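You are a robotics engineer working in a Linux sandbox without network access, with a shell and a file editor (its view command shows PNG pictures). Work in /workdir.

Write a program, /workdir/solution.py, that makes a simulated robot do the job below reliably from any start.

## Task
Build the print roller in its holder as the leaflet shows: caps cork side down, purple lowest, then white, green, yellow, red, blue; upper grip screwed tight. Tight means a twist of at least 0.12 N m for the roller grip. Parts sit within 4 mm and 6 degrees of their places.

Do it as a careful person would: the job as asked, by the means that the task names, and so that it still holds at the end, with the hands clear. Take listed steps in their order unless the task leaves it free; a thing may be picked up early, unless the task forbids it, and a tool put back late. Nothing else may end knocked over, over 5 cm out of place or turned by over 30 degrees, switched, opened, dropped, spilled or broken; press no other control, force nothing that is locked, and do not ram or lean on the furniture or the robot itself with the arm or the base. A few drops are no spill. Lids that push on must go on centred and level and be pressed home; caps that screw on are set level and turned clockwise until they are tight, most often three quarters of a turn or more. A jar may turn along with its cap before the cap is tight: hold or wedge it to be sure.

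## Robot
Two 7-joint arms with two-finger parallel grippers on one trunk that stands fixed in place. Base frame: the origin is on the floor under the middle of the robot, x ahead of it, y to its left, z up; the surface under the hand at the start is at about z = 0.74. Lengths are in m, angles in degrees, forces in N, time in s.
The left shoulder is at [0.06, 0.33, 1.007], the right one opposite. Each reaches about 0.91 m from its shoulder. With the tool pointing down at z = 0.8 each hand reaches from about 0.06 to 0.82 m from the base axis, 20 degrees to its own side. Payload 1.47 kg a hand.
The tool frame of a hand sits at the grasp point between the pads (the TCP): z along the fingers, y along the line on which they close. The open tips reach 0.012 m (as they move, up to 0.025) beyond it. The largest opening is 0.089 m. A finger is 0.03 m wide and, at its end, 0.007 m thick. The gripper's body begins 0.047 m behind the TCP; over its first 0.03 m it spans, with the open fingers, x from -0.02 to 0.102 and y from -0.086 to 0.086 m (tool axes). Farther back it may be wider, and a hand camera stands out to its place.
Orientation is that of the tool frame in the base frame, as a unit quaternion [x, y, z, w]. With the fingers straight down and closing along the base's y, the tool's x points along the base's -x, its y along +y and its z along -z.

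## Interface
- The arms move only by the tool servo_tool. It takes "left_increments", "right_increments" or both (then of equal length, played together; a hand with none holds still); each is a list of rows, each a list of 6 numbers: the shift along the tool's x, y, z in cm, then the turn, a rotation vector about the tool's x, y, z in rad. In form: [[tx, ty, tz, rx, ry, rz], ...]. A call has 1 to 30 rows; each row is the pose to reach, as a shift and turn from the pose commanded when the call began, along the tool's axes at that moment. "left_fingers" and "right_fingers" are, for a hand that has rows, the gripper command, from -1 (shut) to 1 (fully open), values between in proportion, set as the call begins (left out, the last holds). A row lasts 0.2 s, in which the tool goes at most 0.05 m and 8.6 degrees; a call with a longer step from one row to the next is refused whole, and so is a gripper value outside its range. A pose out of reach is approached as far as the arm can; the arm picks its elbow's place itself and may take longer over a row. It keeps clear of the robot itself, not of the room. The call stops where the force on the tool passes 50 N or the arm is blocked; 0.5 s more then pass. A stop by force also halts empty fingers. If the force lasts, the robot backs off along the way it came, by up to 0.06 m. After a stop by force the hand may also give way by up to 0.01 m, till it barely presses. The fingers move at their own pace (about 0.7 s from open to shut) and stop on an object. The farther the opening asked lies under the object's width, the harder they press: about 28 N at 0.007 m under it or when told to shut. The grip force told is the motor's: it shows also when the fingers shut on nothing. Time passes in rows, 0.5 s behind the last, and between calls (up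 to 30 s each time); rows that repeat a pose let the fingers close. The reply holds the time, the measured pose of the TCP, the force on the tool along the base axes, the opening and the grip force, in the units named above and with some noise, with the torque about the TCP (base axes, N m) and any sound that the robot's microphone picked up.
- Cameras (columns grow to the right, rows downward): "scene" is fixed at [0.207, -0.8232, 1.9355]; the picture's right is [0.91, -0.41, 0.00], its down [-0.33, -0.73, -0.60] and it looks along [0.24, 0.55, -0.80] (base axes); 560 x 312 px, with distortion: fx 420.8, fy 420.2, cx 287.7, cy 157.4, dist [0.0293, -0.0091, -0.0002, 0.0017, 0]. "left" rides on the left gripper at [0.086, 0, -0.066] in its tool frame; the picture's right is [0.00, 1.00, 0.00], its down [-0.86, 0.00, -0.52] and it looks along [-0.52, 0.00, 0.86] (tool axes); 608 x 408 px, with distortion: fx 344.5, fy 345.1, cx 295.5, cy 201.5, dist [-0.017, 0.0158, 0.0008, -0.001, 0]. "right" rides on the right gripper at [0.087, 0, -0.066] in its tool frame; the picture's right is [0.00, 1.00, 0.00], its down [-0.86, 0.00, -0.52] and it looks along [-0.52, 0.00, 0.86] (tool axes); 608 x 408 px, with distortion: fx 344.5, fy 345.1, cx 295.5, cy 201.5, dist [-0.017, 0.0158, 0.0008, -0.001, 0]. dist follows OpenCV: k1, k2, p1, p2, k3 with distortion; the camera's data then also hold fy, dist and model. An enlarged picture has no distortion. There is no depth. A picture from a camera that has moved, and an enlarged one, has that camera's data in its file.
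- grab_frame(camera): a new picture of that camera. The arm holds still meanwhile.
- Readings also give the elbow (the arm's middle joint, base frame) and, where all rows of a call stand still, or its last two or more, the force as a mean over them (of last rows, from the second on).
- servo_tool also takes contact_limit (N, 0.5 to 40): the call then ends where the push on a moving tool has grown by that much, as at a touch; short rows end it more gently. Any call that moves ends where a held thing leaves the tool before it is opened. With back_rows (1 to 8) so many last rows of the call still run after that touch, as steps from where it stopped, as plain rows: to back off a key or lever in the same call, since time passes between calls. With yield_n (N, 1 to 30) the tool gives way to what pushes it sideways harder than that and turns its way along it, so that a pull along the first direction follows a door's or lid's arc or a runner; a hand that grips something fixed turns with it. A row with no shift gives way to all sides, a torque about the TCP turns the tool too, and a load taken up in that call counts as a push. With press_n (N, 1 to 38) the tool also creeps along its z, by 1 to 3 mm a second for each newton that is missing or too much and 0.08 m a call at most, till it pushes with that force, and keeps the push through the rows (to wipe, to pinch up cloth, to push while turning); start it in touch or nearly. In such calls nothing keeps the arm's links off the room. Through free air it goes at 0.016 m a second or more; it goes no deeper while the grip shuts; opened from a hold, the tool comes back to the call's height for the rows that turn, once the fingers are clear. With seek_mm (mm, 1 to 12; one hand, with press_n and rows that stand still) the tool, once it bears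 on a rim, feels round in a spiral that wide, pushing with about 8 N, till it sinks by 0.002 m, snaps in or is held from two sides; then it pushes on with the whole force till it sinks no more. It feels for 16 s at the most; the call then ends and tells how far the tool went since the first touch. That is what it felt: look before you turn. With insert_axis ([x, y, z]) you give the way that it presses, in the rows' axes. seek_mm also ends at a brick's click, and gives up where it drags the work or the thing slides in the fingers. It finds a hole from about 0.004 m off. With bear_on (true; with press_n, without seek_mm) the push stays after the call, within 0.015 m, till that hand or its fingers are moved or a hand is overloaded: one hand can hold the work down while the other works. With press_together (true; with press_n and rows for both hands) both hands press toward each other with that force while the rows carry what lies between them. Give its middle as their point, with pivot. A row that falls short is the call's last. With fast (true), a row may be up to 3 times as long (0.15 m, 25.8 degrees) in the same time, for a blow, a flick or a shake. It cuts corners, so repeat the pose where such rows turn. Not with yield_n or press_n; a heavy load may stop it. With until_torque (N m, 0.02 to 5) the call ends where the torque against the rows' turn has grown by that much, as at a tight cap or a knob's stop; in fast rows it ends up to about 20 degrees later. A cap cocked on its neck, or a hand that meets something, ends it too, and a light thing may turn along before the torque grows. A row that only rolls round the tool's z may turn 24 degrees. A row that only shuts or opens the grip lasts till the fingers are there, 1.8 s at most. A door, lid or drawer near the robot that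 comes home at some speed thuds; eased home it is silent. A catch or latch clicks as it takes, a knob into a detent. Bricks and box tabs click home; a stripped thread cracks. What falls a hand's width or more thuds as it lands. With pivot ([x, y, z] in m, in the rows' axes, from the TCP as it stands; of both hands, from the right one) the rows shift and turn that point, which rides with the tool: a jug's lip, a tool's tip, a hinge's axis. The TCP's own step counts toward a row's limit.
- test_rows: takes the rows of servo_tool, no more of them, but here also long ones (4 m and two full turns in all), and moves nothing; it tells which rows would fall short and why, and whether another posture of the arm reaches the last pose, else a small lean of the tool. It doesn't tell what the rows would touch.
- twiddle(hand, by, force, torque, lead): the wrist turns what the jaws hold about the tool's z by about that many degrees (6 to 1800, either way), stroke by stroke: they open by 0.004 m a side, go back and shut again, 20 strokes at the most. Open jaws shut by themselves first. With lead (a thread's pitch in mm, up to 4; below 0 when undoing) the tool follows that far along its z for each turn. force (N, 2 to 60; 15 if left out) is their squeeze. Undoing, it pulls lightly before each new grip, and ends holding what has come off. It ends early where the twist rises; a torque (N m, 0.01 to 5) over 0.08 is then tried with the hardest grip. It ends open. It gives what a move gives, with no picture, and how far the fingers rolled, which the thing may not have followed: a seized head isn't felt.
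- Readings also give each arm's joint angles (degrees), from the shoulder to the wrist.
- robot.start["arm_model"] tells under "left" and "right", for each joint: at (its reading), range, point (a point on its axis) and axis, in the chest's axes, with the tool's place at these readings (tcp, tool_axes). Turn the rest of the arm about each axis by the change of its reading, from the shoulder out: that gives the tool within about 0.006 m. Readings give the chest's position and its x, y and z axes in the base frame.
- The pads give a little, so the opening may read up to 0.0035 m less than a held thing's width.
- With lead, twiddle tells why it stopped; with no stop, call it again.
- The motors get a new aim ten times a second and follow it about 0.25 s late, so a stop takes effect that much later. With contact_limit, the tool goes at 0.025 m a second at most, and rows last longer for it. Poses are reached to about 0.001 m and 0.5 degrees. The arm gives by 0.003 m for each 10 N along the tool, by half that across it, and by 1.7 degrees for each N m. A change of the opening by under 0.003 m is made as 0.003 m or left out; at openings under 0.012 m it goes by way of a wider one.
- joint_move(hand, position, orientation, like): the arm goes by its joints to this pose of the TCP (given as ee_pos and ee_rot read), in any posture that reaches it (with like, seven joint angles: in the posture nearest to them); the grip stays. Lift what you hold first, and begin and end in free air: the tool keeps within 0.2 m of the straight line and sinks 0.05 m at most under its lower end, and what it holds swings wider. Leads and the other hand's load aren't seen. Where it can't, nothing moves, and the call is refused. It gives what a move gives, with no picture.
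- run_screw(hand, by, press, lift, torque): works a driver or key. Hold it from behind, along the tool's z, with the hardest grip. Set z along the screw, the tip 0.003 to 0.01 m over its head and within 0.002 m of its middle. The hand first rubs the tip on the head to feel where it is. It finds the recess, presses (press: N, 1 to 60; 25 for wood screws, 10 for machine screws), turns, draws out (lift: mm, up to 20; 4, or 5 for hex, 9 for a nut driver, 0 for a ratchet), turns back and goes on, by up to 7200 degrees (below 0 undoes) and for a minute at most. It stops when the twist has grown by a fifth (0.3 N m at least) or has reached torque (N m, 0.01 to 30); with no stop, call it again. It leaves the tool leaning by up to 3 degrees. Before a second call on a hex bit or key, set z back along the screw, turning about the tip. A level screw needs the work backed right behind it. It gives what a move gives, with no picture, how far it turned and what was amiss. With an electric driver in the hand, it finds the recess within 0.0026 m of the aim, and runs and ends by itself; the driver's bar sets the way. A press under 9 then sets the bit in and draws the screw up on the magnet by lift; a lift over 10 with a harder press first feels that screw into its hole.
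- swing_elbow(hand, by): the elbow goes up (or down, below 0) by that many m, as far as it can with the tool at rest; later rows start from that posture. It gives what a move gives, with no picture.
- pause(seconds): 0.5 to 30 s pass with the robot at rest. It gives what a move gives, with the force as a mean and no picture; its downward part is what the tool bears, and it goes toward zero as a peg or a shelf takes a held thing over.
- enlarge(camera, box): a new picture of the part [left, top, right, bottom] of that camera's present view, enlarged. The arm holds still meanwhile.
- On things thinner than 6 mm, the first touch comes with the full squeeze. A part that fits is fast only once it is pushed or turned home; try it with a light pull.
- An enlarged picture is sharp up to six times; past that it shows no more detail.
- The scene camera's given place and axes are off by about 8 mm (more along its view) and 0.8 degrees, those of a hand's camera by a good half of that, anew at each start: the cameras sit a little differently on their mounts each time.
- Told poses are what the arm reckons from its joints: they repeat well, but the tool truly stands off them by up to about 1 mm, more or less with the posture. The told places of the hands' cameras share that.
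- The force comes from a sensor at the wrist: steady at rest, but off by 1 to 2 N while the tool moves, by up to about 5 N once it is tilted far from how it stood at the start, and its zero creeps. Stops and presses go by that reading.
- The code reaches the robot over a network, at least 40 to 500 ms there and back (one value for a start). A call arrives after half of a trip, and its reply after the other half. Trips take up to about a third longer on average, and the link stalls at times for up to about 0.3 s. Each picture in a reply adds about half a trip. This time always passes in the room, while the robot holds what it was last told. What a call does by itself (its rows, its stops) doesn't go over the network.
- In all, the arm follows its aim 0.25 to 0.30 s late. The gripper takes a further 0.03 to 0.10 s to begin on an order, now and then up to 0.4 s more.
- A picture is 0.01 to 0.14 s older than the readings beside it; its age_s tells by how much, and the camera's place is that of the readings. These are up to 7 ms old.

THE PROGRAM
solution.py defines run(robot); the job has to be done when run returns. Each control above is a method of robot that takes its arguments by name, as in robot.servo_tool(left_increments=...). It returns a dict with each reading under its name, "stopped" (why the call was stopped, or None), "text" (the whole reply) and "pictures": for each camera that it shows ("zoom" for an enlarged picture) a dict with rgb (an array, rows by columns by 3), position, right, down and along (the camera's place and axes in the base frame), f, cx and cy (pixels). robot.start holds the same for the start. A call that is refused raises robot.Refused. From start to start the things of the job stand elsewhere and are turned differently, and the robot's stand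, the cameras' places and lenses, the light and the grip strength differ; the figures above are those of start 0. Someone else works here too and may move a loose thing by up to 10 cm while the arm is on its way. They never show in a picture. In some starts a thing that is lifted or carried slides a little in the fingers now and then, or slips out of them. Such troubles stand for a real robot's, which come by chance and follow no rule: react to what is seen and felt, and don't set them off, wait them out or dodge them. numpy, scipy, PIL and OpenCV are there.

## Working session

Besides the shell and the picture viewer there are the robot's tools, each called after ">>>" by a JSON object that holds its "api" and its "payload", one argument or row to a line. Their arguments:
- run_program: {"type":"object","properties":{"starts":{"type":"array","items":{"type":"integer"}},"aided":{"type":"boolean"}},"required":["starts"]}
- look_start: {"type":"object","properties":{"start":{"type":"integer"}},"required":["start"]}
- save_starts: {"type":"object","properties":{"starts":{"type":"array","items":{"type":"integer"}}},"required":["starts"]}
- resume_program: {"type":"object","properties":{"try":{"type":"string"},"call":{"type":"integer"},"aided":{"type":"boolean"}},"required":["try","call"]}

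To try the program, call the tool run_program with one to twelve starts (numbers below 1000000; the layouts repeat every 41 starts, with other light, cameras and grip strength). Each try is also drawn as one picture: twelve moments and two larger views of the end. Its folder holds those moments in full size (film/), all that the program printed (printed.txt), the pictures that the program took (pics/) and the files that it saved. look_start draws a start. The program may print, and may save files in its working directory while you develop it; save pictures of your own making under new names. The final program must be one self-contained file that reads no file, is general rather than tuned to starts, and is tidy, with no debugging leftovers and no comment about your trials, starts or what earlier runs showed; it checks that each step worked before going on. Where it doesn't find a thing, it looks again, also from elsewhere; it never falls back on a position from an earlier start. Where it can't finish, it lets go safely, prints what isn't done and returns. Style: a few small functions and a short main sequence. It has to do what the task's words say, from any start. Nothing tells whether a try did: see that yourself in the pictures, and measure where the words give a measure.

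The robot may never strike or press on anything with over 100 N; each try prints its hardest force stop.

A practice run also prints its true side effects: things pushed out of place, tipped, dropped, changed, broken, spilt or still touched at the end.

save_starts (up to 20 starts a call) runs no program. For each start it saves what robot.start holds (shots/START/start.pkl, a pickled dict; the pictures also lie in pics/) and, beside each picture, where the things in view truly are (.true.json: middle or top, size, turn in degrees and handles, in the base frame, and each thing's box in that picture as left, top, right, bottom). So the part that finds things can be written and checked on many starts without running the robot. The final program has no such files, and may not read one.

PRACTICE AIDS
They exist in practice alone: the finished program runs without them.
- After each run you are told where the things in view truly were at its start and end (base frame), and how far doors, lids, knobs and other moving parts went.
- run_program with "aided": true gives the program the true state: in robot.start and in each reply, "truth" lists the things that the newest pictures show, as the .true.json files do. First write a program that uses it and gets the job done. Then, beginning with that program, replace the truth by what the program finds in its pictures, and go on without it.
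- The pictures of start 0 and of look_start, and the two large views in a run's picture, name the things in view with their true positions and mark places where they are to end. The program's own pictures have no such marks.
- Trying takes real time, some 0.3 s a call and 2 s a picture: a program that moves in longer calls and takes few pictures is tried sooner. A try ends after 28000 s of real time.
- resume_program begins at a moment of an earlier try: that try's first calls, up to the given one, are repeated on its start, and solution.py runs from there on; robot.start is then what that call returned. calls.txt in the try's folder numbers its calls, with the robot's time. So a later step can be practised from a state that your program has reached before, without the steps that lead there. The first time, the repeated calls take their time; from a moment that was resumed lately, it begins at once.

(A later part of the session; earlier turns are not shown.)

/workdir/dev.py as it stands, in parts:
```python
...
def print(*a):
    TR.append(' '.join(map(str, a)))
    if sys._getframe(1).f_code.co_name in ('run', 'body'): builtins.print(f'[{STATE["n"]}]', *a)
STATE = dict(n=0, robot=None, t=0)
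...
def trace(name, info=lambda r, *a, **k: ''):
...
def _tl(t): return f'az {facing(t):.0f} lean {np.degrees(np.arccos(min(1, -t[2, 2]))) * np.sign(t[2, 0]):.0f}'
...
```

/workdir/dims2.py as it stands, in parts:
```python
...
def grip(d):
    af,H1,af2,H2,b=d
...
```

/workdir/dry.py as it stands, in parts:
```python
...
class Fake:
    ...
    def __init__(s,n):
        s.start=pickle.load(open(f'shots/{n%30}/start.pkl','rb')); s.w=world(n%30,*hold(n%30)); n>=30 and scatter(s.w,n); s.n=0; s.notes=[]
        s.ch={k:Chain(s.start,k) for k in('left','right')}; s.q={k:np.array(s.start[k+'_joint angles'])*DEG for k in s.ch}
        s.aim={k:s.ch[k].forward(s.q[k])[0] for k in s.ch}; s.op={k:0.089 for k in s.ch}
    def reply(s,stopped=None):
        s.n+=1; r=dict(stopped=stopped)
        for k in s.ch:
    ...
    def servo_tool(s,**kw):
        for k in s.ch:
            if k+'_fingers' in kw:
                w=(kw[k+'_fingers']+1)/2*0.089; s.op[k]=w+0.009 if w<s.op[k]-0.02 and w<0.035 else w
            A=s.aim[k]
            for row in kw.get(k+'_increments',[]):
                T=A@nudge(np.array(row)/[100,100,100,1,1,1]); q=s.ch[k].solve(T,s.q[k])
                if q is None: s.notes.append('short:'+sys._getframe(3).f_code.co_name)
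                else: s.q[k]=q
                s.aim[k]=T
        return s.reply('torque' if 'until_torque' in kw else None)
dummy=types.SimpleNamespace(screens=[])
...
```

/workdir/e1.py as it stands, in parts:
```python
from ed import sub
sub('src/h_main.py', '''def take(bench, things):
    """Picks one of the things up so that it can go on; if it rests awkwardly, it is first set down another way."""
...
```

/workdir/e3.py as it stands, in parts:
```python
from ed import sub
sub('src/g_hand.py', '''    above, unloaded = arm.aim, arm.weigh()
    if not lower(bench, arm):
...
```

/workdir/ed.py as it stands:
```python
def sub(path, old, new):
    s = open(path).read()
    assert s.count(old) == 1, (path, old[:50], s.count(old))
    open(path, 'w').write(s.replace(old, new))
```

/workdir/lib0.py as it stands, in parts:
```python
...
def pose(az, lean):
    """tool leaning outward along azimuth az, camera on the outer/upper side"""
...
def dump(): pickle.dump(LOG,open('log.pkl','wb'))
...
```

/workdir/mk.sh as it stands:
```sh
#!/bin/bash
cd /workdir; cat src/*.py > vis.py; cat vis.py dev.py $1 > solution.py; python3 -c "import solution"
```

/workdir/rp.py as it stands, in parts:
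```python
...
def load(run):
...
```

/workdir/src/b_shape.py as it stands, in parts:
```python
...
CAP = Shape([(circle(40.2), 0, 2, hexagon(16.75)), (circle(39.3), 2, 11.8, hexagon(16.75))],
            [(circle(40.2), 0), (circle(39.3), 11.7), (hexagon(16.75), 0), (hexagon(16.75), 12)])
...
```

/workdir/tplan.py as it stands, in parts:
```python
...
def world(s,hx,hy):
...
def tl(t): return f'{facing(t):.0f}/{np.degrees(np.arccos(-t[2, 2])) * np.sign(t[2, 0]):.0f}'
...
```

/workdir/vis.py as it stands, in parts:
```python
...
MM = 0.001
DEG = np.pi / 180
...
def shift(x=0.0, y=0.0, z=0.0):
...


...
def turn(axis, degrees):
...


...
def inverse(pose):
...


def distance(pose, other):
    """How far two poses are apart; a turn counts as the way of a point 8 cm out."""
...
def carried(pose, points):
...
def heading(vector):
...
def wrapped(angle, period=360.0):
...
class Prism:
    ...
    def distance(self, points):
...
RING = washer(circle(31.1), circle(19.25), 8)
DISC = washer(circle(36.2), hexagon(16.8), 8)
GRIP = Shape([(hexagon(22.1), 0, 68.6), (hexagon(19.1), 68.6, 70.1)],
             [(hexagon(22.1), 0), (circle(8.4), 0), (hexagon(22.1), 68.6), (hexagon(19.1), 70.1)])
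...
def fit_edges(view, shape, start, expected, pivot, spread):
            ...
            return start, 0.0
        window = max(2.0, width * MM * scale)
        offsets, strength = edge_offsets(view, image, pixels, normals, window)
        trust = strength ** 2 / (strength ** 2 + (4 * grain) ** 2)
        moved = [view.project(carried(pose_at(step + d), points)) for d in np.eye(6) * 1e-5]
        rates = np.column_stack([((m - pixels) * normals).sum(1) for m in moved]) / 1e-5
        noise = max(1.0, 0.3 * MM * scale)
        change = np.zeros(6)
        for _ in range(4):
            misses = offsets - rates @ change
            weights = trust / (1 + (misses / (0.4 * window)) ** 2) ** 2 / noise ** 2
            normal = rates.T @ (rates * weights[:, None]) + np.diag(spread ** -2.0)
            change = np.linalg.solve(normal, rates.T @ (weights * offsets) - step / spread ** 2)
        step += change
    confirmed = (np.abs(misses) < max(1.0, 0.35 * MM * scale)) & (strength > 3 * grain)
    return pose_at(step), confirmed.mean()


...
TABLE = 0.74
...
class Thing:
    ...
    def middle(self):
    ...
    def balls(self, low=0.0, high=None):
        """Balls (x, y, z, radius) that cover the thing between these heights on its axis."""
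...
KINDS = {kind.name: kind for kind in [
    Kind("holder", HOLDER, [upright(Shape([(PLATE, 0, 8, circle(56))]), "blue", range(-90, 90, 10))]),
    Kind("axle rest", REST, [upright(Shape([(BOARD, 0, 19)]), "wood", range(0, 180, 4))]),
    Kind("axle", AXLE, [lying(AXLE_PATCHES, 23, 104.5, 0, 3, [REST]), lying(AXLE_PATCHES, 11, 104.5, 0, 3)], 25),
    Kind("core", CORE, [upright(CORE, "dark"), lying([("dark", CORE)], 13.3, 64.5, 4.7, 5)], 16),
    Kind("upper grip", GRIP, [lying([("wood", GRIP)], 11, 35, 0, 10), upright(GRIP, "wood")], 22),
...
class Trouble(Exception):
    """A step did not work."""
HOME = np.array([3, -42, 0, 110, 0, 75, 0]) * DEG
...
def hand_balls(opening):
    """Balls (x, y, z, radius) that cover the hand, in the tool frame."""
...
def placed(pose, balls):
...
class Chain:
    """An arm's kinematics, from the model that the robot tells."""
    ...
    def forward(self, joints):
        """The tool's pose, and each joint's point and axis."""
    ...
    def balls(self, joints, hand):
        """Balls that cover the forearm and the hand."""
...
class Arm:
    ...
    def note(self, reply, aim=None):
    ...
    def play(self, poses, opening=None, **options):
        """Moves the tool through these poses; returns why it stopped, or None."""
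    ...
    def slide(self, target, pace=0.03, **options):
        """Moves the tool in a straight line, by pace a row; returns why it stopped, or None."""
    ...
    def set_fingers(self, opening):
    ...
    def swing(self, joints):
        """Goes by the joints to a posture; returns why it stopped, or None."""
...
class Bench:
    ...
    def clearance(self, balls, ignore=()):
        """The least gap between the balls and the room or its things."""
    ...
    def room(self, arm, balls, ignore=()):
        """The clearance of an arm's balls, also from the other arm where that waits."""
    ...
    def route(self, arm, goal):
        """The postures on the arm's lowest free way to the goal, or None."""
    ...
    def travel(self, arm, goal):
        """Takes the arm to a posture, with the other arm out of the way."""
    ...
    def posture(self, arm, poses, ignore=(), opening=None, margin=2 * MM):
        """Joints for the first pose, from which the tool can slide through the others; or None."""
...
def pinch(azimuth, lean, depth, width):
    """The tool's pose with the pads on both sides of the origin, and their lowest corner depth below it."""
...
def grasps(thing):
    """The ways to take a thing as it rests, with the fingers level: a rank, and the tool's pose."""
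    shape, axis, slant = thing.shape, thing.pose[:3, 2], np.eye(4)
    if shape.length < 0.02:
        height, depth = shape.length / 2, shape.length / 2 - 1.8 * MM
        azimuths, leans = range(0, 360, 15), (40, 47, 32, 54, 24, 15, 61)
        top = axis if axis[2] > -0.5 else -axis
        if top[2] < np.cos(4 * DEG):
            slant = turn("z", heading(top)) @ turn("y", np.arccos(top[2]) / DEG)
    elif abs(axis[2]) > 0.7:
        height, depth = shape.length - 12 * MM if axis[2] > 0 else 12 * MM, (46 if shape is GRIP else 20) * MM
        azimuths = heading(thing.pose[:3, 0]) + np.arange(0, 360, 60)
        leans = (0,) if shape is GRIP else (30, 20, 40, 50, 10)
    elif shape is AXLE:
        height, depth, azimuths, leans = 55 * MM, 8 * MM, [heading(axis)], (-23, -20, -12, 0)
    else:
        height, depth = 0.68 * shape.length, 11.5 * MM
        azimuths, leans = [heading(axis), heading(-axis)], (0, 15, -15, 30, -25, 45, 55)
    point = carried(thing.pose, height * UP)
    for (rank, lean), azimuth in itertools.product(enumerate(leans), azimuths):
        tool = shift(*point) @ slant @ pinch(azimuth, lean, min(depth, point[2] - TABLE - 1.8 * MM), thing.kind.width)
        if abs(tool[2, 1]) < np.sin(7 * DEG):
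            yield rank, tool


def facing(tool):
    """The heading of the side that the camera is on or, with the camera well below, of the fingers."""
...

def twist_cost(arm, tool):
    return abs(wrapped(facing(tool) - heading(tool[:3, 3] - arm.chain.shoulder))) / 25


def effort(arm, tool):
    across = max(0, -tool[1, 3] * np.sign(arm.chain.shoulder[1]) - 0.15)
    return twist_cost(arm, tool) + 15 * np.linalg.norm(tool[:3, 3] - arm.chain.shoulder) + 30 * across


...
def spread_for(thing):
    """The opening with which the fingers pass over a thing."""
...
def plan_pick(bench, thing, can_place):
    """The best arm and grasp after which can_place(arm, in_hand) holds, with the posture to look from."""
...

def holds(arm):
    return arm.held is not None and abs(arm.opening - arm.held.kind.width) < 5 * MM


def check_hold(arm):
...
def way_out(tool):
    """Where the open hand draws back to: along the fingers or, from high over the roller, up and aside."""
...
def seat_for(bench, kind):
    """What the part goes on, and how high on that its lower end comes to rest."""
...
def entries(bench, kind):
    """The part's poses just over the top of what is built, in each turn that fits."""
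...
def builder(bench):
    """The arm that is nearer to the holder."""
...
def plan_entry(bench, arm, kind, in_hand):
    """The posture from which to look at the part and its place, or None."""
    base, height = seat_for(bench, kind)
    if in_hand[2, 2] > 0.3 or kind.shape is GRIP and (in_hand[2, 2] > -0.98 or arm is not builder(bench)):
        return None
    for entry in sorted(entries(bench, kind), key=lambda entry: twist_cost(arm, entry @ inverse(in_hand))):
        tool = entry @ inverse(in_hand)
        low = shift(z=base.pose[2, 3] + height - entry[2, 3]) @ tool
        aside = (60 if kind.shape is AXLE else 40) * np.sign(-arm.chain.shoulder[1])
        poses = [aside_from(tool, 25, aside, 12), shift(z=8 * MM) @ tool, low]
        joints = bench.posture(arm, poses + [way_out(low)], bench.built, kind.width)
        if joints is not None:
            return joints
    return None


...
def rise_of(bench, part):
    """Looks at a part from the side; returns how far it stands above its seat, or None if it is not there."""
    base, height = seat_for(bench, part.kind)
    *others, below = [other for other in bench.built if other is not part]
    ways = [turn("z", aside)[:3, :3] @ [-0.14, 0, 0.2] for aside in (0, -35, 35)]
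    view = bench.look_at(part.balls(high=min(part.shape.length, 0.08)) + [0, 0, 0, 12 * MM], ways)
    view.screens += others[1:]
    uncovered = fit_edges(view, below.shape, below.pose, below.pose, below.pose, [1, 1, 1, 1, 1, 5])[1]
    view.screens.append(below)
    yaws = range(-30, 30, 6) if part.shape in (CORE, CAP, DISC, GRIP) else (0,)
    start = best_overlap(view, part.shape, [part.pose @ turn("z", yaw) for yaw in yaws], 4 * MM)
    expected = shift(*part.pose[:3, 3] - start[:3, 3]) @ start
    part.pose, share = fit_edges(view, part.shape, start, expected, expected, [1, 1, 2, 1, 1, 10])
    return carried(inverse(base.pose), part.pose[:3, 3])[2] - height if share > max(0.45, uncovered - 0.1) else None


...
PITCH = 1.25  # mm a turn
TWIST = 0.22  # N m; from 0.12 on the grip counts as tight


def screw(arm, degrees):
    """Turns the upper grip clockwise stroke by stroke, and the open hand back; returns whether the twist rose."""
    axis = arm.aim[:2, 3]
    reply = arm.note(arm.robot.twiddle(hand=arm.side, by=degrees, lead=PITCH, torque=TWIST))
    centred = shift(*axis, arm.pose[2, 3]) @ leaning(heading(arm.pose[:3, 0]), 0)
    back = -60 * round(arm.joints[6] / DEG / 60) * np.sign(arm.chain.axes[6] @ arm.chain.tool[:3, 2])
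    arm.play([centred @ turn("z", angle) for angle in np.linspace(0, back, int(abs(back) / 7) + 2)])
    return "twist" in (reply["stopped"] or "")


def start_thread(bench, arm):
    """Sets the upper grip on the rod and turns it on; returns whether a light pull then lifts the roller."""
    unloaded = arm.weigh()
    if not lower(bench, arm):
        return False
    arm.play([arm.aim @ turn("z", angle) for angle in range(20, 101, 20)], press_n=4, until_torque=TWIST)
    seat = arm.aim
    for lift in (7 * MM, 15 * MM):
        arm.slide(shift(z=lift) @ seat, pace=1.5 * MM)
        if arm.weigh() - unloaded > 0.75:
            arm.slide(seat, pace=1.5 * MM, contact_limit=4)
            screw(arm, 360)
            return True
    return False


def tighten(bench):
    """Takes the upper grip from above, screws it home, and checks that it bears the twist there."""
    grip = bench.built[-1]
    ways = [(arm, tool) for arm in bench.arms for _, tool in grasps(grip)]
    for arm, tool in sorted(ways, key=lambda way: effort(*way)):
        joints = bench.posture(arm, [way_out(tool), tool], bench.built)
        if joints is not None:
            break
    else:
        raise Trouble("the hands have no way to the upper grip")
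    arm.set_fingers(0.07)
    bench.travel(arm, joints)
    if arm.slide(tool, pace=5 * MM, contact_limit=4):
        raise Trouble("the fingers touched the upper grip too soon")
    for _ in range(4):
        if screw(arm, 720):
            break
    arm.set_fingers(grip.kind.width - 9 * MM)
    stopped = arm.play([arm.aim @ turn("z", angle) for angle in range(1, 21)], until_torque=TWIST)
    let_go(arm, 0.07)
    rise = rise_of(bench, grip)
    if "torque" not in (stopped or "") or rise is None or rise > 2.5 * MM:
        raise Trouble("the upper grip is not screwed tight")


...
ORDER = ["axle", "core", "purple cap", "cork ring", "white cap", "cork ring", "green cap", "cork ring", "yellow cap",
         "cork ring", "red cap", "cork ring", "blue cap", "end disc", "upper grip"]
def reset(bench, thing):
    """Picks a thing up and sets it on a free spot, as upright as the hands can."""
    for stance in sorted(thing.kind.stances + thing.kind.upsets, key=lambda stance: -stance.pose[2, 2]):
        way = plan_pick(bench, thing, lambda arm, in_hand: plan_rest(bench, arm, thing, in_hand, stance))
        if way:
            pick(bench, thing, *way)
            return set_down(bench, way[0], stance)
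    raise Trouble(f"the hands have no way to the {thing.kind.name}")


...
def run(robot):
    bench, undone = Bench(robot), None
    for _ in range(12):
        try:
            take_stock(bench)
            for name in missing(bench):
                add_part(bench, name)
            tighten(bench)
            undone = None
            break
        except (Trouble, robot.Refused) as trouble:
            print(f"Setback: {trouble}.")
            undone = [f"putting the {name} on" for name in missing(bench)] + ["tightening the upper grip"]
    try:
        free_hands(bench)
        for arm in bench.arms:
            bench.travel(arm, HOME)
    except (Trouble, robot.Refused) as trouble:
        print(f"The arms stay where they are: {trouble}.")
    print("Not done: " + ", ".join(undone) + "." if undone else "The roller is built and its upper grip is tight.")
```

```bash
cd /workdir && cat tplan3.py | head -50; sed -n 60,120p dry.py; cat holders.py | head -30; cat data.py
```

```text
from tplan import *
H=pickle.load(open('holders.pkl','rb'))
def hold(s):
    x,y=H[s]; return (0.588 if x<0.61 else 0.638), round((y-0.005)/0.05)*0.05+0.005
if __name__=='__main__':
  for s in map(int,sys.argv[1:]):
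    b=world(s,*hold(s)); print(s,hold(s),end=' '); t0=time.time()
    for name in ORDER[:-1]:
        ths=sorted([t for t in b.loose if t.kind.name==name],key=lambda t:np.linalg.norm(t.middle-b.built[0].middle))
        kind=KINDS[name]; way=None
        for th in ths:
            way=plan_pick(b,th,lambda arm,ih:plan_entry(b,arm,th.kind,ih) is not None)
            if way: break
        if way:
            a=way[0]; q=plan_entry(b,a,th.kind,inverse(way[1])@th.pose)
            if strain(way[2])>1 or strain(q)>1: print(name[:5],th.middle[:2]*1000,a.side[0],tl(way[1]),way[2]/DEG if strain(way[2])>1 else '','E%s'%(q/DEG) if strain(q)>1 else '',end='; ')
        elif ths: print(name,th.middle[:2]*1000,'NONE',end='; ')
        base,h=seat_for(b,kind)
        if ths: b.loose.remove(th)
        b.built.append(Thing(kind,base.pose@shift(z=h)))
    print(round(time.time()-t0),flush=True)
        b.floor,b.foot,b.wall=TABLE,w.foot,min(w.wall,0.68); b.loose=w.loose=[t for t in w.loose if t.middle[2]<0.81]
    for name in set(names):
        for k in range(names.count(name)-sum(t.kind.name==name for t in b.loose)):
            b.loose.append(Thing(KINDS[name],shift(0.44,-0.42+0.07*k,TABLE)@KINDS[name].stances[0].pose))
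Bench.survey=survey
vis.fit_resting=lambda v,shape,pose,*a:(pose,1.0)
def see_held(arm,view): arm.held.pose=arm.pose@arm.in_hand; return True
vis.see_held=see_held; vis.see_base=lambda *a:None
def rise_of(bench,part):
    ways = [turn("z", aside)[:3, :3] @ [-0.14, 0, 0.2] for aside in (0, -35, 35)]
    bench.look_at(part.balls(high=min(part.shape.length, 0.08)) + [0, 0, 0, 12 * MM], ways); 
    return 0.001 if sys._getframe(2).f_code.co_name!='take_stock' else None
vis.rise_of=rise_of
def find_hole(bench,grip):
    axis = grip.pose[:3, 2]
    ways = [0.17 * UP + 0.16 * carried(turn("z", end + aside), axis) for aside in (0, -25, 25, -45, 45) for end in (0, 180)]
    bench.look_at(grip.balls() + [0, 0, 0, 12 * MM], [0.22 * UP] if abs(axis[2]) > 0.7 else ways)
    if not hasattr(grip,'seen') and random.random()<.5: grip.pose=grip.pose@shift(z=GRIP.length) @ turn("x", 180)
    grip.seen=1
vis.find_hole=find_hole
def where():
    b=sys._getframe(2).f_locals.get('bench'); return f' @{missing(b)[:1]} {np.array(b.sought)*1000}'
def weigh(a): a.k=getattr(a,'k',0)+1; return a.k
Arm.weigh=weigh
_pass=Bench.passable
import collections; USED=collections.Counter()
def passable(b,arm,route,drift):
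    r=_pass(b,arm,route,drift)
    if r and sys._getframe(2).f_code.co_name=='travel': USED[drift]+=1
    return r
Bench.passable=passable
if __name__=='__main__':
  for n in map(int,sys.argv[1:]):
    USED.clear(); r=Fake(n); out=[]; vis.print=lambda s:(out.append(s[:70]+where()),); t=time.time(); run(r)
    print(n,r.n,round(time.time()-t),sorted(set(r.notes)),[o for o in out[:1] if 'is built' not in o],dict(USED),'OK' if 'is built' in out[-1] else 'FAIL',flush=True)
from vis import *
import pickle
H={}
for s in range(30):
    st=pickle.load(open(f'shots/{s}/start.pkl','rb')); plans=[]
    for side in('left','right'):
        P=frame(Rotation.from_quat(st[side+'_ee_rot']).as_matrix(),st[side+'_ee_pos'])
        plans.append(Plan(View(st['pictures'][side],np.eye(4),[Thing(Kind('f',finger_shape(0.089)),P)])))
    h=spot(plans,KINDS['holder'],1,[])
    if not h: h=spot([Plan(View(st['pictures']['scene'],np.eye(4)))],KINDS['holder'],1,[])
    print(s,h and (h[0].pose[:2,3].round(3),round(heading(h[0].pose[:3,0])),round(float(h[0].worth),2)),end=' | ')
    if h: H[s]=h[0].pose[:2,3]
pickle.dump(H,open('holders.pkl','wb'))
from vis import *
import pickle,json,glob,re
def truth(s):
    out={}
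    for f in glob.glob(f'shots/{s}/pics/000_*.true.json'):
        for t in json.load(open(f))['things']:
            out[(t['name'],tuple(t['centre']))]=t
    return list(out.values())
def views():
    for d in sorted(glob.glob('runs/008_start*')):
        s=int(d.split('start')[1])
        for k,l in enumerate(pickle.load(open(d+'/log.pkl','rb'))):
            v=View(l['pic'],np.eye(4),[Thing(Kind('f',finger_shape(l['w'])),l['pose'])]); yield s,f'sv{k}',v
    for s in range(30):
        st=pickle.load(open(f'shots/{s}/start.pkl','rb'))
        for side in('left','right'):
            P=frame(Rotation.from_quat(st[side+'_ee_rot']).as_matrix(),st[side+'_ee_pos'])
            yield s,side,View(st['pictures'][side],np.eye(4),[Thing(Kind('f',finger_shape(0.089)),P)])
```

```bash
cd /workdir && cat tplan.py | head -30; cat > t36.py <<'E'
from vis import *
import pickle
np.set_printoptions(precision=3,suppress=True,linewidth=200)
st=pickle.load(open('shots/12/start.pkl','rb'))
c=Chain(st,'left'); print(c.range/DEG)
for e in (0,5,10,15,20,27,35):
    q=np.array([0,40,0,e,0,60,0])*DEG; p,pts,ax=c.forward(q); print(e,np.linalg.norm(pts[5]-pts[0]),np.linalg.norm(pts[5]-pts[1]),np.linalg.norm(pts[3]-pts[1]),np.linalg.norm(pts[5]-pts[3]),np.linalg.norm(p[:3,3]-pts[5]))
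print(pts)
E
python3 t36.py; grep -h "^line_up\|^screw\|^tighten\|^lower" runs/042_start4[89]/trace.txt | tail -8 | cut -c1-220; python3 - <<'E'
import glob,re,collections
S=collections.defaultdict(list)
for f in glob.glob('/workdir/runs/04[2-4]_*/trace.txt')+glob.glob('/workdir/runs/039_*/trace.txt'):
    sh=[]
    for l in open(f):
        m=re.match(r"   fit rise_of #\d+ share ([\d.]+)",l)
        if m: sh.append(float(m.group(1)))
        m=re.match(r"rise_of .*\('([a-z ]+)', (.*)\)",l)
        if m: S[m.group(1).split()[-1],m.group(2)=='None'].append((sh[-1],sh[-2]))
for k,v in sorted(S.items()): print(k,len(v),sorted(v)[-6:] if k[1] else sorted(v)[:8], 'uncovered min' ,sorted(b for a,b in v)[:3] if k[1] else '')
E
```

```text
# offline check of the planners on the true layouts
from vis import *
import pickle,sys,time
from data import truth
np.set_printoptions(precision=0,suppress=True,linewidth=200)
NM={'roller axle':'axle','roller core':'core','roller grip':'upper grip','violet print cap':'purple cap'}
def nm(n): return NM.get(n, 'bottle cap' if 'bottle' in n else n.replace(' print',''))
class R: pass
def world(s,hx,hy):
    r=R(); r.start=pickle.load(open(f'shots/{s}/start.pkl','rb'))
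    b=Bench(r); b.floor=TABLE; b.wall=hy+0.56
    b.foot=np.array([(hx+0.195,y) for y in np.arange(hy-0.6,hy+0.2,0.01)])
    b.built=[Thing(KINDS['holder'],shift(hx,hy,TABLE))]
    for t in truth(s):
        k=KINDS[nm(t['name'])]; st=k.stances[0]
        yaw=t['yaw']+(180 if k.shape is AXLE else 90 if k.shape is REST else 0 if k.shape is GRIP else 30)
        b.loose.append(Thing(k,shift(*t['centre'][:2],TABLE)@turn('z',yaw)@st.pose))
    for a in b.arms: a.joints=HOME
    return b
def tl(t): return f'{facing(t):.0f}/{np.degrees(np.arccos(-t[2, 2])) * np.sign(t[2, 0]):.0f}'
if __name__=='__main__':
  for s,hx,hy in ((0,.638,.005),(1,.588,.055),(2,.638,.105),(3,.588,-.045),(4,.638,.005),(5,.588,.055),(6,.588,.055)):
    b=world(s,hx,hy); print(s,end=' '); t0=time.time()
    for name in ORDER[:-1]:
        th=[t for t in b.loose if t.kind.name==name][0]
        way=plan_pick(b,th,lambda arm,ih:plan_entry(b,arm,th.kind,ih) is not None)
        if way:
            a=way[0]; q=plan_entry(b,a,th.kind,inverse(way[1])@th.pose)
            print(name[:3],a.side[0],tl(way[1]),tl(a.chain.forward(q)[0]),q/DEG if name=='axle' else '',end='; ')
        else: print(name,'NONE',end='; ')
[[-175.  175.]
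 [-116.  118.]
 [-175.  175.]
 [  -3.  181.]
 [-175.  175.]
 [ -95.  178.]
 [-175.  175.]]
0 0.6359290540201198 0.6359290540201198 0.29764979280565523 0.3511166172765964 0.25828635609264655
5 0.6409100411172123 0.6409100411172123 0.29764979280565523 0.35111661727659643 0.25828635609264683
10 0.6446797240681276 0.6446797240681276 0.29764979280565523 0.3511166172765966 0.25828635609264644
15 0.6472307750693351 0.6472307750693351 0.29764979280565523 0.3511166172765966 0.25828635609264655
20 0.6485582371920746 0.6485582371920746 0.29764979280565523 0.3511166172765965 0.2582863560926465
27 0.6483565984022087 0.6483565984022087 0.29764979280565523 0.35111661727659677 0.2582863560926462
35 0.6451852130100711 0.6451852130100711 0.29764979280565523 0.35111661727659643 0.25828635609264666
[[0.06  0.33  1.007]
 [0.06  0.33  1.007]
 [0.248 0.33  1.231]
 [0.288 0.33  1.198]
 [0.599 0.33  1.361]
 [0.599 0.33  1.361]
 [0.722 0.33  1.346]]
line_up [370-374] t=674 cpu=0.3 (0, 'az -20 lean 41', array([ 11.3,  -4.8,   7.7, 137.5,   6.8,   6.6,  -7. ]), array([-0.2,  0.2,  0.3,  0.2,  0.1, -0.1]), 'z 989.9')
lower [374-376] t=678 cpu=0.0 (True, array([0.4, 0.4, 0. ]), 'z 968.3', 'lag -0.1')
line_up [413-427] t=771 cpu=0.3 (0, 'az -21 lean -0', array([14.8, 16.2,  4.1, 91.5, -1.1, 72.5, -1. ]), array([ 0. ,  0. ,  0. ,  0.1,  0. , -0.2]), 'z 996.6')
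lower [428-429] t=775 cpu=0.0 (True, array([0. , 0.4, 1.7]), 'z 989.9', 'lag 1.5')
screw [433-435] t=813 cpu=0.1 (False, array([588.8, 155.4, 988.2]), np.float64(18.7))
screw [442-444] t=871 cpu=0.1 (False, array([586.8, 155.9, 987. ]), np.float64(19.7))
screw [444-446] t=897 cpu=0.1 (True, array([586.7, 156.7, 986.7]), np.float64(-8.6))
tighten [439-452] t=905 cpu=0.5 
('axle', False) 24 [(0.8, 0.8), (0.81, 0.8), (0.82, 0.78), (0.83, 0.78), (0.83, 0.79), (0.84, 0.81), (0.86, 0.75), (0.87, 0.76)] uncovered min 
('cap', False) 137 [(0.65, 0.29), (0.68, 0.14), (0.68, 0.35), (0.68, 0.37), (0.69, 0.32), (0.7, 0.27), (0.73, 0.27), (0.75, 0.26)] uncovered min 
('cap', True) 37 [(0.46, 0.97), (0.47, 0.99), (0.49, 0.96), (0.51, 0.82), (0.53, 0.98), (0.54, 0.98)] uncovered min [0.82, 0.87, 0.87]
('core', False) 24 [(0.8, 0.15), (0.82, 0.19), (0.84, 0.21), (0.86, 0.22), (0.87, 0.24), (0.88, 0.2), (0.89, 0.2), (0.89, 0.22)] uncovered min 
('disc', False) 20 [(0.9, 0.51), (0.9, 0.56), (0.93, 0.44), (0.93, 0.56), (0.93, 0.62), (0.94, 0.51), (0.94, 0.57), (0.95, 0.41)] uncovered min 
('grip', False) 38 [(0.75, 0.5), (0.82, 0.58), (0.83, 0.53), (0.86, 0.54), (0.87, 0.66), (0.88, 0.54), (0.88, 0.6), (0.89, 0.52)] uncovered min 
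('ring', False) 115 [(0.89, 0.68), (0.9, 0.82), (0.91, 0.54), (0.91, 0.68), (0.92, 0.61), (0.92, 0.74), (0.92, 0.79), (0.93, 0.36)] uncovered min 
('ring', True) 18 [(0.32, 0.96), (0.33, 0.92), (0.34, 0.91), (0.35, 0.4), (0.39, 0.84), (0.4, 0.89)] uncovered min [0.4, 0.51, 0.54]
```

View /workdir/runs/045_start40/film.png

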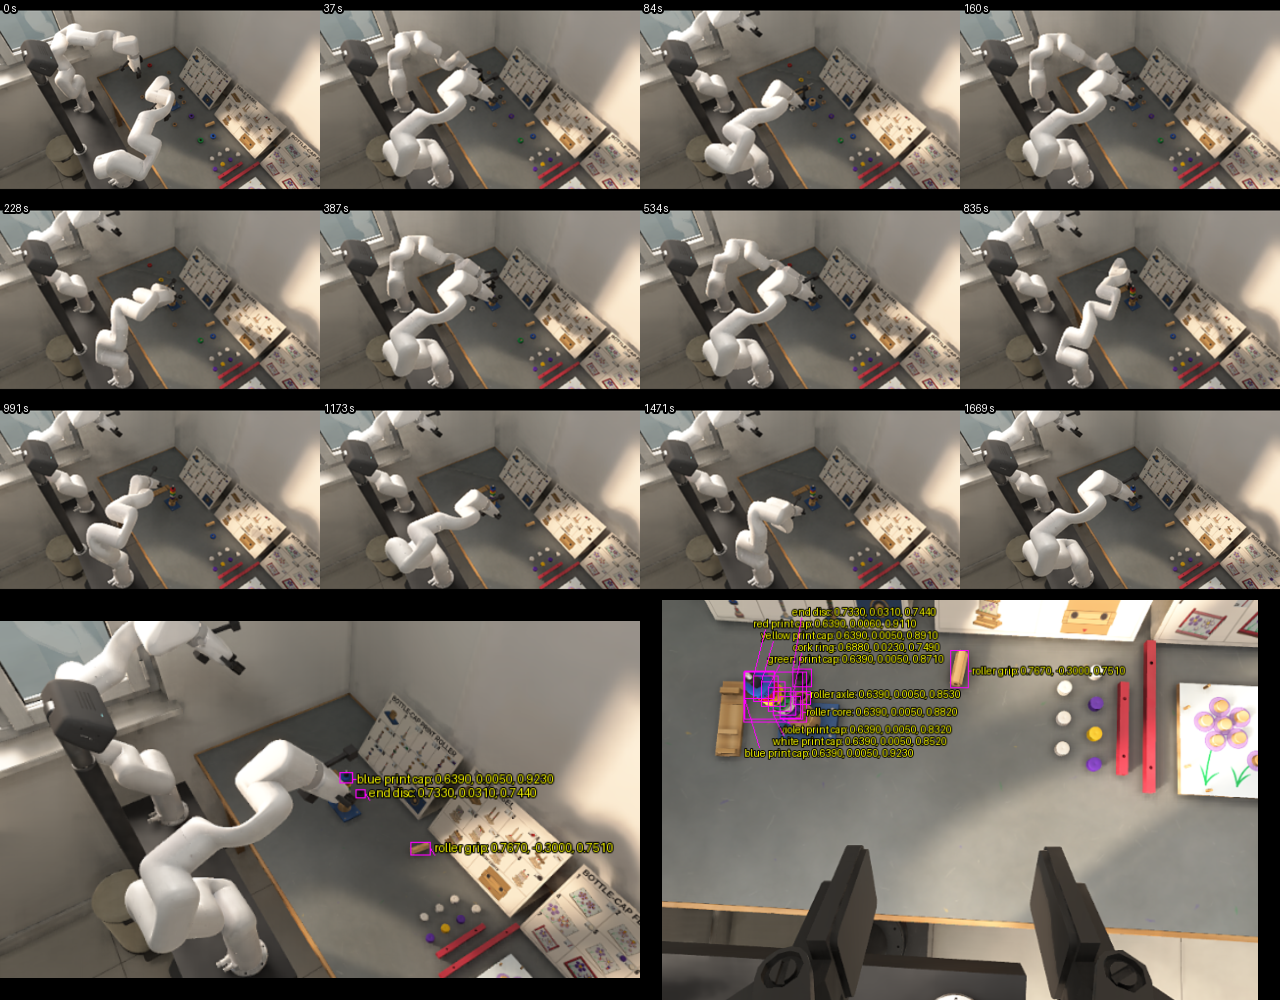

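>>> {"api": "save_starts", "payload": {
  "starts": [30,31,32,33,34,35,36,37,38,39,40]
}}

```text
shots/30: start.pkl, pics/000_scene.true.json, pics/000_right.true.json, pics/000_left.true.json
shots/31: start.pkl, pics/000_scene.true.json, pics/000_right.true.json, pics/000_left.true.json
shots/32: start.pkl, pics/000_scene.true.json, pics/000_right.true.json, pics/000_left.true.json
shots/33: start.pkl, pics/000_scene.true.json, pics/000_right.true.json, pics/000_left.true.json
shots/34: start.pkl, pics/000_scene.true.json, pics/000_right.true.json, pics/000_left.true.json
shots/35: start.pkl, pics/000_scene.true.json, pics/000_right.true.json, pics/000_left.true.json
shots/36: start.pkl, pics/000_scene.true.json, pics/000_right.true.json, pics/000_left.true.json
shots/37: start.pkl, pics/000_scene.true.json, pics/000_right.true.json, pics/000_left.true.json
shots/38: start.pkl, pics/000_scene.true.json, pics/000_right.true.json, pics/000_left.true.json
shots/39: start.pkl, pics/000_scene.true.json, pics/000_right.true.json, pics/000_left.true.json
shots/40: start.pkl, pics/000_scene.true.json, pics/000_right.true.json, pics/000_left.true.json
```

```bash
cd /workdir && cat > e9.py <<'E'
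from ed import sub
G='src/g_hand.py'
sub(G,'''    """The ways to take a thing as it rests, with the fingers level: a rank, and the tool's pose."""
    shape, axis, slant = thing.shape, thing.pose[:3, 2], np.eye(4)
''','''    """The ways to take a thing as it rests: a rank, which is best with the fingers level, and the tool's pose."""
    shape, axis, slant, step = thing.shape, thing.pose[:3, 2], np.eye(4), 1
''')
sub(G,'''        leans = (0,) if shape is GRIP else (30, 20, 40, 50, 10)
''','''        leans, step = ((0, 12, 20), 30) if shape is GRIP else ((30, 20, 40, 50, 10), 1)
''')
sub(G,'''        if abs(tool[2, 1]) < np.sin(7 * DEG):
            yield rank, tool
''','''        if abs(tool[2, 1]) < np.sin(32 * DEG):
            yield step * rank + 15 * (abs(tool[2, 1]) > np.sin(7 * DEG)), tool
''')
sub(G,'''def twist_cost(arm, tool):
    return abs(wrapped(facing(tool) - heading(tool[:3, 3] - arm.chain.shoulder))) / 25
''','''def twist(arm, tool):
    """How far the tool faces to the left of the line from the shoulder."""
    return wrapped(facing(tool) - heading(tool[:3, 3] - arm.chain.shoulder))
''')
sub(G,'''    return twist_cost(arm, tool) + 15 *''','''    return abs(twist(arm, tool)) / 25 + 15 *''')
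sub(G,'''(in_hand[2, 2] > -0.98 or arm is not builder(bench)):
        return None
    for entry in sorted(entries(bench, kind), key=lambda entry: twist_cost(arm, entry @ inverse(in_hand))):
''','''(in_hand[2, 2] > -0.9 or arm is not builder(bench)):
        return None
    sweep = FIRST_TURN if kind.shape is GRIP and aslant(in_hand) else 0
    for entry in sorted(entries(bench, kind), key=lambda pose: abs(twist(arm, pose @ inverse(in_hand)) - 0.4 * sweep)):
''')
sub(G,'''shift(z=8 * MM) @ tool, low]
''','''shift(z=8 * MM) @ tool, *spun(low, in_hand, [sweep, 0])]
''')
sub(G,'''    return carried(inverse(base.pose), part.pose[:3, 3])[2] - height if share > max(0.45, uncovered - 0.1) else None
''','''    least = max(0.72 if part.shape in (RING, DISC) else 0.5, uncovered - 0.1)
    return carried(inverse(base.pose), part.pose[:3, 3])[2] - height if share > least else None
''')
sub(G,'''TWIST = 0.22  # N m; from 0.12 on the grip counts as tight


def screw(arm, degrees):
    """Turns the upper grip clockwise stroke by stroke, and the open hand back; returns whether the twist rose."""
    axis = arm.aim[:2, 3]
''','''TIGHT = 0.22  # N m; from 0.12 on the grip counts as tight
FIRST_TURN = 100  # degrees in the stroke that finds the thread


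def aslant(in_hand):
    """Whether the hand leans on the upper grip, as it must where the holder stands far off."""
    return in_hand[2, 2] > -np.cos(6 * DEG)


def spun(tool, in_hand, angles):
    """The tool's poses as it turns what it holds clockwise by these angles."""
    if not aslant(in_hand):
        return [tool @ turn("z", angle) for angle in angles]
    axis = shift(*carried(tool @ in_hand, GRIP.middle))
    return [axis @ turn("z", -angle) @ inverse(axis) @ tool for angle in angles]


def stroke(arm):
    """The leaning hand goes back open and gives the upper grip a sixth of a turn; returns whether the twist rose."""
    arm.set_fingers(spread_for(arm.held))
    back = 60 * round((twist(arm, arm.aim) - 30) / 60)
    arm.play(spun(arm.aim, arm.in_hand, np.linspace(0, back, abs(back) // 7 + 2)))
    arm.set_fingers(arm.held.kind.width - 9 * MM)
    check_hold(arm)
    return "torque" in (arm.play(spun(arm.aim, arm.in_hand, range(5, 61, 5)), until_torque=TIGHT) or "")


def screw(arm, degrees):
    """Turns the upper grip clockwise stroke by stroke, and ends open; returns whether the twist rose."""
    if aslant(arm.in_hand):
        risen = any(stroke(arm) for _ in range(degrees // 60))
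        arm.set_fingers(spread_for(arm.held))
        return risen
    axis = arm.aim[:2, 3]
''')
sub(G,'lead=PITCH, torque=TWIST','lead=PITCH, torque=TIGHT')
sub(G,'''    arm.play([arm.aim @ turn("z", angle) for angle in range(20, 101, 20)], press_n=4, until_torque=TWIST)
''','''    step = 5 if aslant(arm.in_hand) else 20
    arm.play(spun(arm.aim, arm.in_hand, range(step, FIRST_TURN + 1, step)), press_n=4, until_torque=TIGHT)
''')
sub(G,'''    ways = [(arm, tool) for arm in bench.arms for _, tool in grasps(grip)]
    for arm, tool in sorted(ways, key=lambda way: effort(*way)):
        joints = bench.posture(arm, [way_out(tool), tool], bench.built)
''','''    ways = [(rank, arm, tool) for arm in bench.arms for rank, tool in grasps(grip)]
    for _, arm, tool in sorted(ways, key=lambda way: way[0] + effort(*way[1:])):
        joints = bench.posture(arm, [way_out(tool), tool], bench.built)
''')
sub(G,'''    for _ in range(4):
        if screw(arm, 720):
            break
    arm.set_fingers(grip.kind.width - 9 * MM)
    stopped = arm.play([arm.aim @ turn("z", angle) for angle in range(1, 21)], until_torque=TWIST)
''','''    arm.held, arm.in_hand = grip, inverse(tool) @ grip.pose
    for _ in range(4):
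        if screw(arm, 720):
            break
    arm.set_fingers(grip.kind.width - 9 * MM)
    stopped = arm.play(spun(arm.aim, arm.in_hand, range(1, 21)), until_torque=TIGHT)
''')
E
python3 e9.py && ./mk.sh && grep -n "TWIST\|twist_cost" vis.py dry.py dev.py tplan*.py; cat x_short.py; cat > t37.py <<'E'
# graspability of thin parts that come to rest round the holder
from tplan3 import *
import vis
rng=np.random.default_rng(1)
def scene(hx,hy):
    b=world(12,hx,hy); b.loose=[]
    for name in ORDER[:11]:
        base,h=seat_for(b,KINDS[name]); b.built.append(Thing(KINDS[name],base.pose@shift(z=h)))
    return b
def rest_pose(kind,x,y):
    r=kind.shape.radius; dx,dy=abs(x)-.04,abs(y)-.06; out=max(dx,dy)
    if np.hypot(x,y)<0.0265+r: return None
    if out<0: return shift(x,y,.008)
    if out>r: return shift(x,y,0)
    az=(0 if x>0 else 180) if dx>dy else (90 if y>0 else -90)
    t=np.arcsin(min(1,.008/(r+out)))
    return shift(x,y,r*np.sin(t))@turn('z',az)@turn('y',t/DEG)
def ok(b,t): return plan_pick(b,t,lambda a,ih: plan_entry(b,a,t.kind,ih) is not None)
b=scene(.639,.005); k=KINDS[sys.argv[1]]
if len(sys.argv)>2: vis.spread_for=lambda t:t.kind.width+float(sys.argv[2])*MM
for x in np.arange(.1,-.061,-.01):
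    row=''
    for y in np.arange(.09,-.001,-.015):
        p=rest_pose(k,x+.0001,y)
        if p is None: row+='   '; continue
        t=Thing(k,shift(.639,.005,TABLE)@p); b.loose=[t]; w=ok(b,t)
        row+=' '+(('T' if abs(w[1][2,1])>.122 else 'o') if w else '-')+' '
    print(f'{x*1000:4.0f}',row,flush=True)
E
export OMP_NUM_THREADS=1; (timeout 100 python3 t37.py "cork ring" > v/r1.txt; timeout 100 python3 t37.py "red cap" > v/r3.txt) & (timeout 100 python3 t37.py "cork ring" 7 > v/r2.txt;  timeout 100 python3 t37.py "red cap" 7 > v/r4.txt); wait; paste v/r[1-4].txt
```

```text
ORDER[2:] = []
def tighten(bench): pass
_pick = pick
def pick(bench, thing, arm, tool, joints):
    _pick(bench, thing, arm, tool, joints)
    if thing.shape is AXLE and not STATE.get('did') and 'truth' in STATE:
        STATE['did'] = 1
        def tr():
            arm.robot.grab_frame(camera=arm.side); builtins.print([t for t in STATE['truth'] if t['name'] == 'roller axle'])
        tr(); set_down(bench, arm, thing.kind.stances[1]); tr()
        raise Trouble('test')
 100  o  o  o  o  o  o  o 	 100  o  o  o  o  o  o  o 	 100  o  o  o  o  o  o  o 	 100  o  o  o  o  o  o  o 
  90  o  o  o  o  o  o  o 	  90  o  o  o  o  o  o  o 	  90  o  o  o  o  o  o  o 	  90  o  o  o  o  o  o  o 
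  80  o  o  o  o  o  o  o 	  80  o  o  o  o  o  o  o 	  80  o  o  o  o  o  o  o 	  80  o  o  o  o  o  o  o 
  70  o  o  o  o  -  -  - 	  70  o  o  o  o  o  o  o 	  70  o  o  o  -  -  -  - 	  70  o  o  o  o  -  -  - 
  60  o  o  o  -  -  -  - 	  60  o  o  o  -  -  -  - 	  60  o  o  o  -  -  -  - 	  60  o  o  o  -  -  -  - 
  50  o  o  o  o  T  -  - 	  50  o  o  o  o  T  T  - 	  50  o  o  T  T  T  -  - 	  50  o  o  o  T  T  -  - 
  40  o  o  o  T  T  -    	  40  o  o  o  T  T  -    	  40  o  o  o  T  -       	  40  o  o  o  T  -       
  30  o  o  o  o  -       	  30  o  o  o  o  -       	  30  o  o  o  o          	  30  o  o  o  o          
  20  o  o  o  o          	  20  o  o  o  o          	  20  o  o  o  o          	  20  o  o  o  o          
  10  o  o  o  o          	  10  o  o  o  o          	  10  o  o  o             	  10  o  o  o             
   0  o  o  o  o          	   0  o  o  o  o          	   0  o  o  o             	   0  o  o  o             
 -10  o  o  o  o          	 -10  o  o  o  o          	 -10  o  o  o             	 -10  o  o  o             
 -20  o  o  o  o          	 -20  o  o  o  o          	 -20  o  o  o  o          	 -20  o  o  o  o          
 -30  o  o  o  o  o       	 -30  o  o  o  o  o       	 -30  o  o  o  o          	 -30  o  o  o  o          
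 -40  o  o  o  o  o  o    	 -40  o  o  o  o  o  o    	 -40  o  o  o  o  o       	 -40  o  o  o  o  o       
 -50  o  o  o  o  o  o  o 	 -50  o  o  o  o  o  o  o 	 -50  o  o  o  o  o  o  o 	 -50  o  o  o  o  o  o  o 
 -60  o  o  o  o  o  o  o 	 -60  o  o  o  o  o  o  o 	 -60  o  o  o  o  o  o  o 	 -60  o  o  o  o  o  o  o 
```

```bash
cd /workdir && cat > e10.py <<'E'
from ed import sub
G='src/g_hand.py'; H='src/h_main.py'
sub(G,'''a rank, which is best with the fingers level, and the tool's pose."""''','''with the fingers level: a rank, and the tool's pose."""''')
sub(G,'as it rests: with the fingers level','as it rests, with the fingers level')
sub(G,'''        if abs(tool[2, 1]) < np.sin(32 * DEG):
            yield step * rank + 15 * (abs(tool[2, 1]) > np.sin(7 * DEG)), tool
''','''        if abs(tool[2, 1]) < np.sin(7 * DEG):
            yield step * rank, tool
''')
sub(G,'''def holds(arm):''','''def drag(bench, thing):
    """Draws a thing out of a tight spot with the shut finger tips on its middle; returns whether a hand got there."""
    others = [other for other in bench.loose + bench.built if other is not thing]
    ways = [shift(*carried(turn("z", azimuth), [0.04, 0, 0])) for azimuth in range(0, 360, 30)]
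    ways.sort(key=lambda way: -min(other.distance(carried(way, [thing.middle]))[0] for other in others))
    tools = [shift(*thing.middle) @ pinch(azimuth, lean, 0, 0) for lean in (45, 55) for azimuth in range(0, 360, 15)]
    options = sorted(itertools.product(bench.arms, tools), key=lambda option: effort(*option))
    for way, (arm, tool) in itertools.product(ways[:4], options):
        if bench.clearance(placed(tool, hand_balls(MM)), [thing]) > 4 * MM:
            joints = bench.posture(arm, [shift(z=0.07) @ tool, tool, way @ tool], [thing], MM, margin=4 * MM)
            if joints is not None and bench.route(arm, joints):
                bench.travel(arm, joints)
                arm.set_fingers(0)
                arm.slide(tool, pace=4 * MM, contact_limit=3)
                arm.slide(way @ arm.aim, pace=4 * MM, contact_limit=8)
                arm.slide(shift(z=0.07) @ arm.aim)
                return True
    return False


def holds(arm):''')
sub(H,'''    raise Trouble(f"the hands have no way to the {thing.kind.name}")
''','''    if drag(bench, thing):
        raise Trouble(f"the {thing.kind.name} had to be drawn out of a tight spot")
    raise Trouble(f"the hands have no way to the {thing.kind.name}")
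''')
sub(H,'''    bench, undone = Bench(robot), None
    for _ in range(12):
''','''    bench, setbacks, undone = Bench(robot), collections.Counter(), None
    while setbacks[len(bench.built)] < 6:
''')
sub(H,'''            print(f"Setback: {trouble}.")
''','''            print(f"Setback: {trouble}.")
            setbacks[len(bench.built)] += 1
''')
E
python3 e10.py && ./mk.sh && awk 'length>120' vis.py
python3 - <<'E'
import pickle
H=pickle.load(open('/workdir/holders.pkl','rb'))
H.update({30:(.639,.005),31:(.589,.055),32:(.639,.055),33:(.689,.055),34:(.589,.055),35:(.589,.105),36:(.589,.055),37:(.589,-.045),38:(.589,.055),39:(.589,.055),40:(.639,.005)})
pickle.dump(H,open('/workdir/holders.pkl','wb'))
E
sed -i 's/return (0.588 if x<0.61 else 0.638)/return (0.588 if x<0.61 else 0.638 if x<0.67 else 0.688)/' tplan3.py
sed -i 's/n%30/n%41/g; s/n>=30 and/n>=41 and/' dry.py
sed -i "s/return s.reply('torque' if 'until_torque' in kw else None)/s.k=getattr(s,'k',0)+('until_torque' in kw); return s.reply('torque' if 'until_torque' in kw and (s.k>14 or len(kw.get('left_increments',kw.get('right_increments')))==20 and 'press_n' not in kw) else None)/" dry.py
cat > t38.py <<'E'
from t37h import *
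import dry
r=dry.Fake(12)
b=scene(.639,.005); k=KINDS['cork ring']
for a in b.arms: a.robot=r; a.note(r.reply()); a.swing(HOME); a.set_fingers(0.06)
for x,y in ((.049,.018),(.045,0),(.05,0),(.06,0),(.06,.03),(.07,-.01),(.04,.03)):
    t=Thing(k,shift(.639,.005,TABLE)@rest_pose(k,x+.0001,y)); b.loose=[t]; t0=time.time()
    d=drag(b,t); print(x,y,d,round(time.time()-t0,1),[(a.side,tl(a.pose),a.pose[:3,3]*1000,a.joints/DEG) for a in b.arms if abs(a.joints-HOME).max()>.3],r.notes)
    for a in b.arms: a.set_fingers(0.06); print('  room',round(b.room(a,a.balls(a.joints))*1000),end=''); b.travel(a,HOME)
    print()
E
sed '/^b=scene/,$d' t37.py > t37h.py
export OMP_NUM_THREADS=1; python3 t38.py > v/r1.txt 2>&1 & python3 dry.py 33 40 3 > v/r2.txt 2>&1; wait; cat v/r1.txt v/r2.txt
```

```text
0.049 0.018 True 0.8 [('left', '-60/55', array([724.,  33., 845.]), array([  -7.,   48.,   36.,   92.,   64.,   15., -109.]))] []
  room 8  room 445
0.045 0 False 0.3 [] []
  room 152  room 445
0.05 0 True 0.8 [('left', '-90/55', array([730.,  16., 845.]), array([   4.,   59.,   15.,   63.,   50.,   59., -107.]))] []
  room 26  room 445
0.06 0 True 0.8 [('left', '-75/55', array([736.,  16., 840.]), array([   5.,   52.,   16.,   77.,   61.,   40., -108.]))] []
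  room 18  room 445
0.06 0.03 True 0.1 [('left', '-45/55', array([731.,  43., 840.]), array([-16.,  56.,  39., 100., -33., -12., -13.]))] []
  room 0  room 445
0.07 -0.01 True 0.4 [('right', '60/55', array([743., -15., 840.]), array([-14.,  59.,  48.,  89.,  29.,   8., -86.]))] []
  room 152  room 9
0.04 0.03 True 0.1 [('left', '-45/55', array([713.,  43., 848.]), array([-15.,  52.,  36., 104., -36., -15.,  -8.]))] []
  room -3  room 445
33 379 10 [] [] {0.02: 3, 0.04: 94} OK
40 334 9 [] [] {0.02: 5, 0.04: 89, 0: 1} OK
3 330 9 [] [] {0.02: 3, 0.04: 91} OK
```

```bash
cd /workdir && python3 - <<'E'
from ed import sub
sub('src/g_hand.py','''                arm.slide(shift(z=0.07) @ arm.aim)
                return True''','''                arm.slide(shift(z=0.07) @ arm.aim)
                bench.travel(arm, HOME)
                return True''')
E
cat > x_far.py <<'E'

ORDER[2:] = ['upper grip']
_cal = calibrate
def calibrate(bench, arm):
    _cal(bench, arm)
    if bench.built[0].middle[0] < 0.67:
        ORDER[2:] = ['cork ring' if bench.built[0].middle[1] < 0.03 else 'red cap']
        globals()['tighten'] = lambda bench: None
_put = put_on
def put_on(bench, arm):
    if arm.held.shape in (RING, CAP) and not STATE.get('did'):
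        STATE['did'] = 1
        for z, az, arm_way in itertools.product(np.arange(0.012, 0.09, 0.004), (-90, 90, -75, 75, -105, 105), (0,)):
            p = carried(bench.built[0].pose, [0.056, 0.008, z])
            tool = shift(*p) @ turn('z', az - facing(inverse(arm.in_hand))) @ inverse(arm.in_hand)
            j = bench.posture(arm, [shift(z=0.05) @ tool, tool], opening=arm.opening + 0.005, margin=0.003)
            if j is not None and bench.route(arm, j):
                bench.travel(arm, j); arm.slide(tool, pace=0.005, contact_limit=4)
                arm.set_fingers(arm.opening + 0.005); arm.held = None
                arm.slide(shift(z=0.07) @ arm.aim); bench.travel(arm, HOME)
                raise Trouble(f'test drop {z:.3f} {az}')
    _put(bench, arm)
trace('stroke', lambda r, a: (r, a.pose[:3, 3] * 1000, _tl(a.pose), a.joints / DEG, a.force, round(a.opening * 1000, 1)))
trace('drag', lambda r, b, t: (r, t.middle * 1000))
E
./mk.sh x_far.py; export OMP_NUM_THREADS=1; python3 t38.py 2>&1 | cut -c1-60
```

```text
0.049 0.018 True 0.9 [] []
  room 152  room 445
0.045 0 False 0.3 [] []
  room 152  room 445
0.05 0 True 0.9 [] []
  room 152  room 445
0.06 0 True 0.9 [] []
  room 152  room 445
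0.06 0.03 True 0.2 [] []
  room 152  room 445
0.07 -0.01 True 0.5 [] []
  room 152  room 445
0.04 0.03 True 0.2 [] []
  room 152  room 445
```

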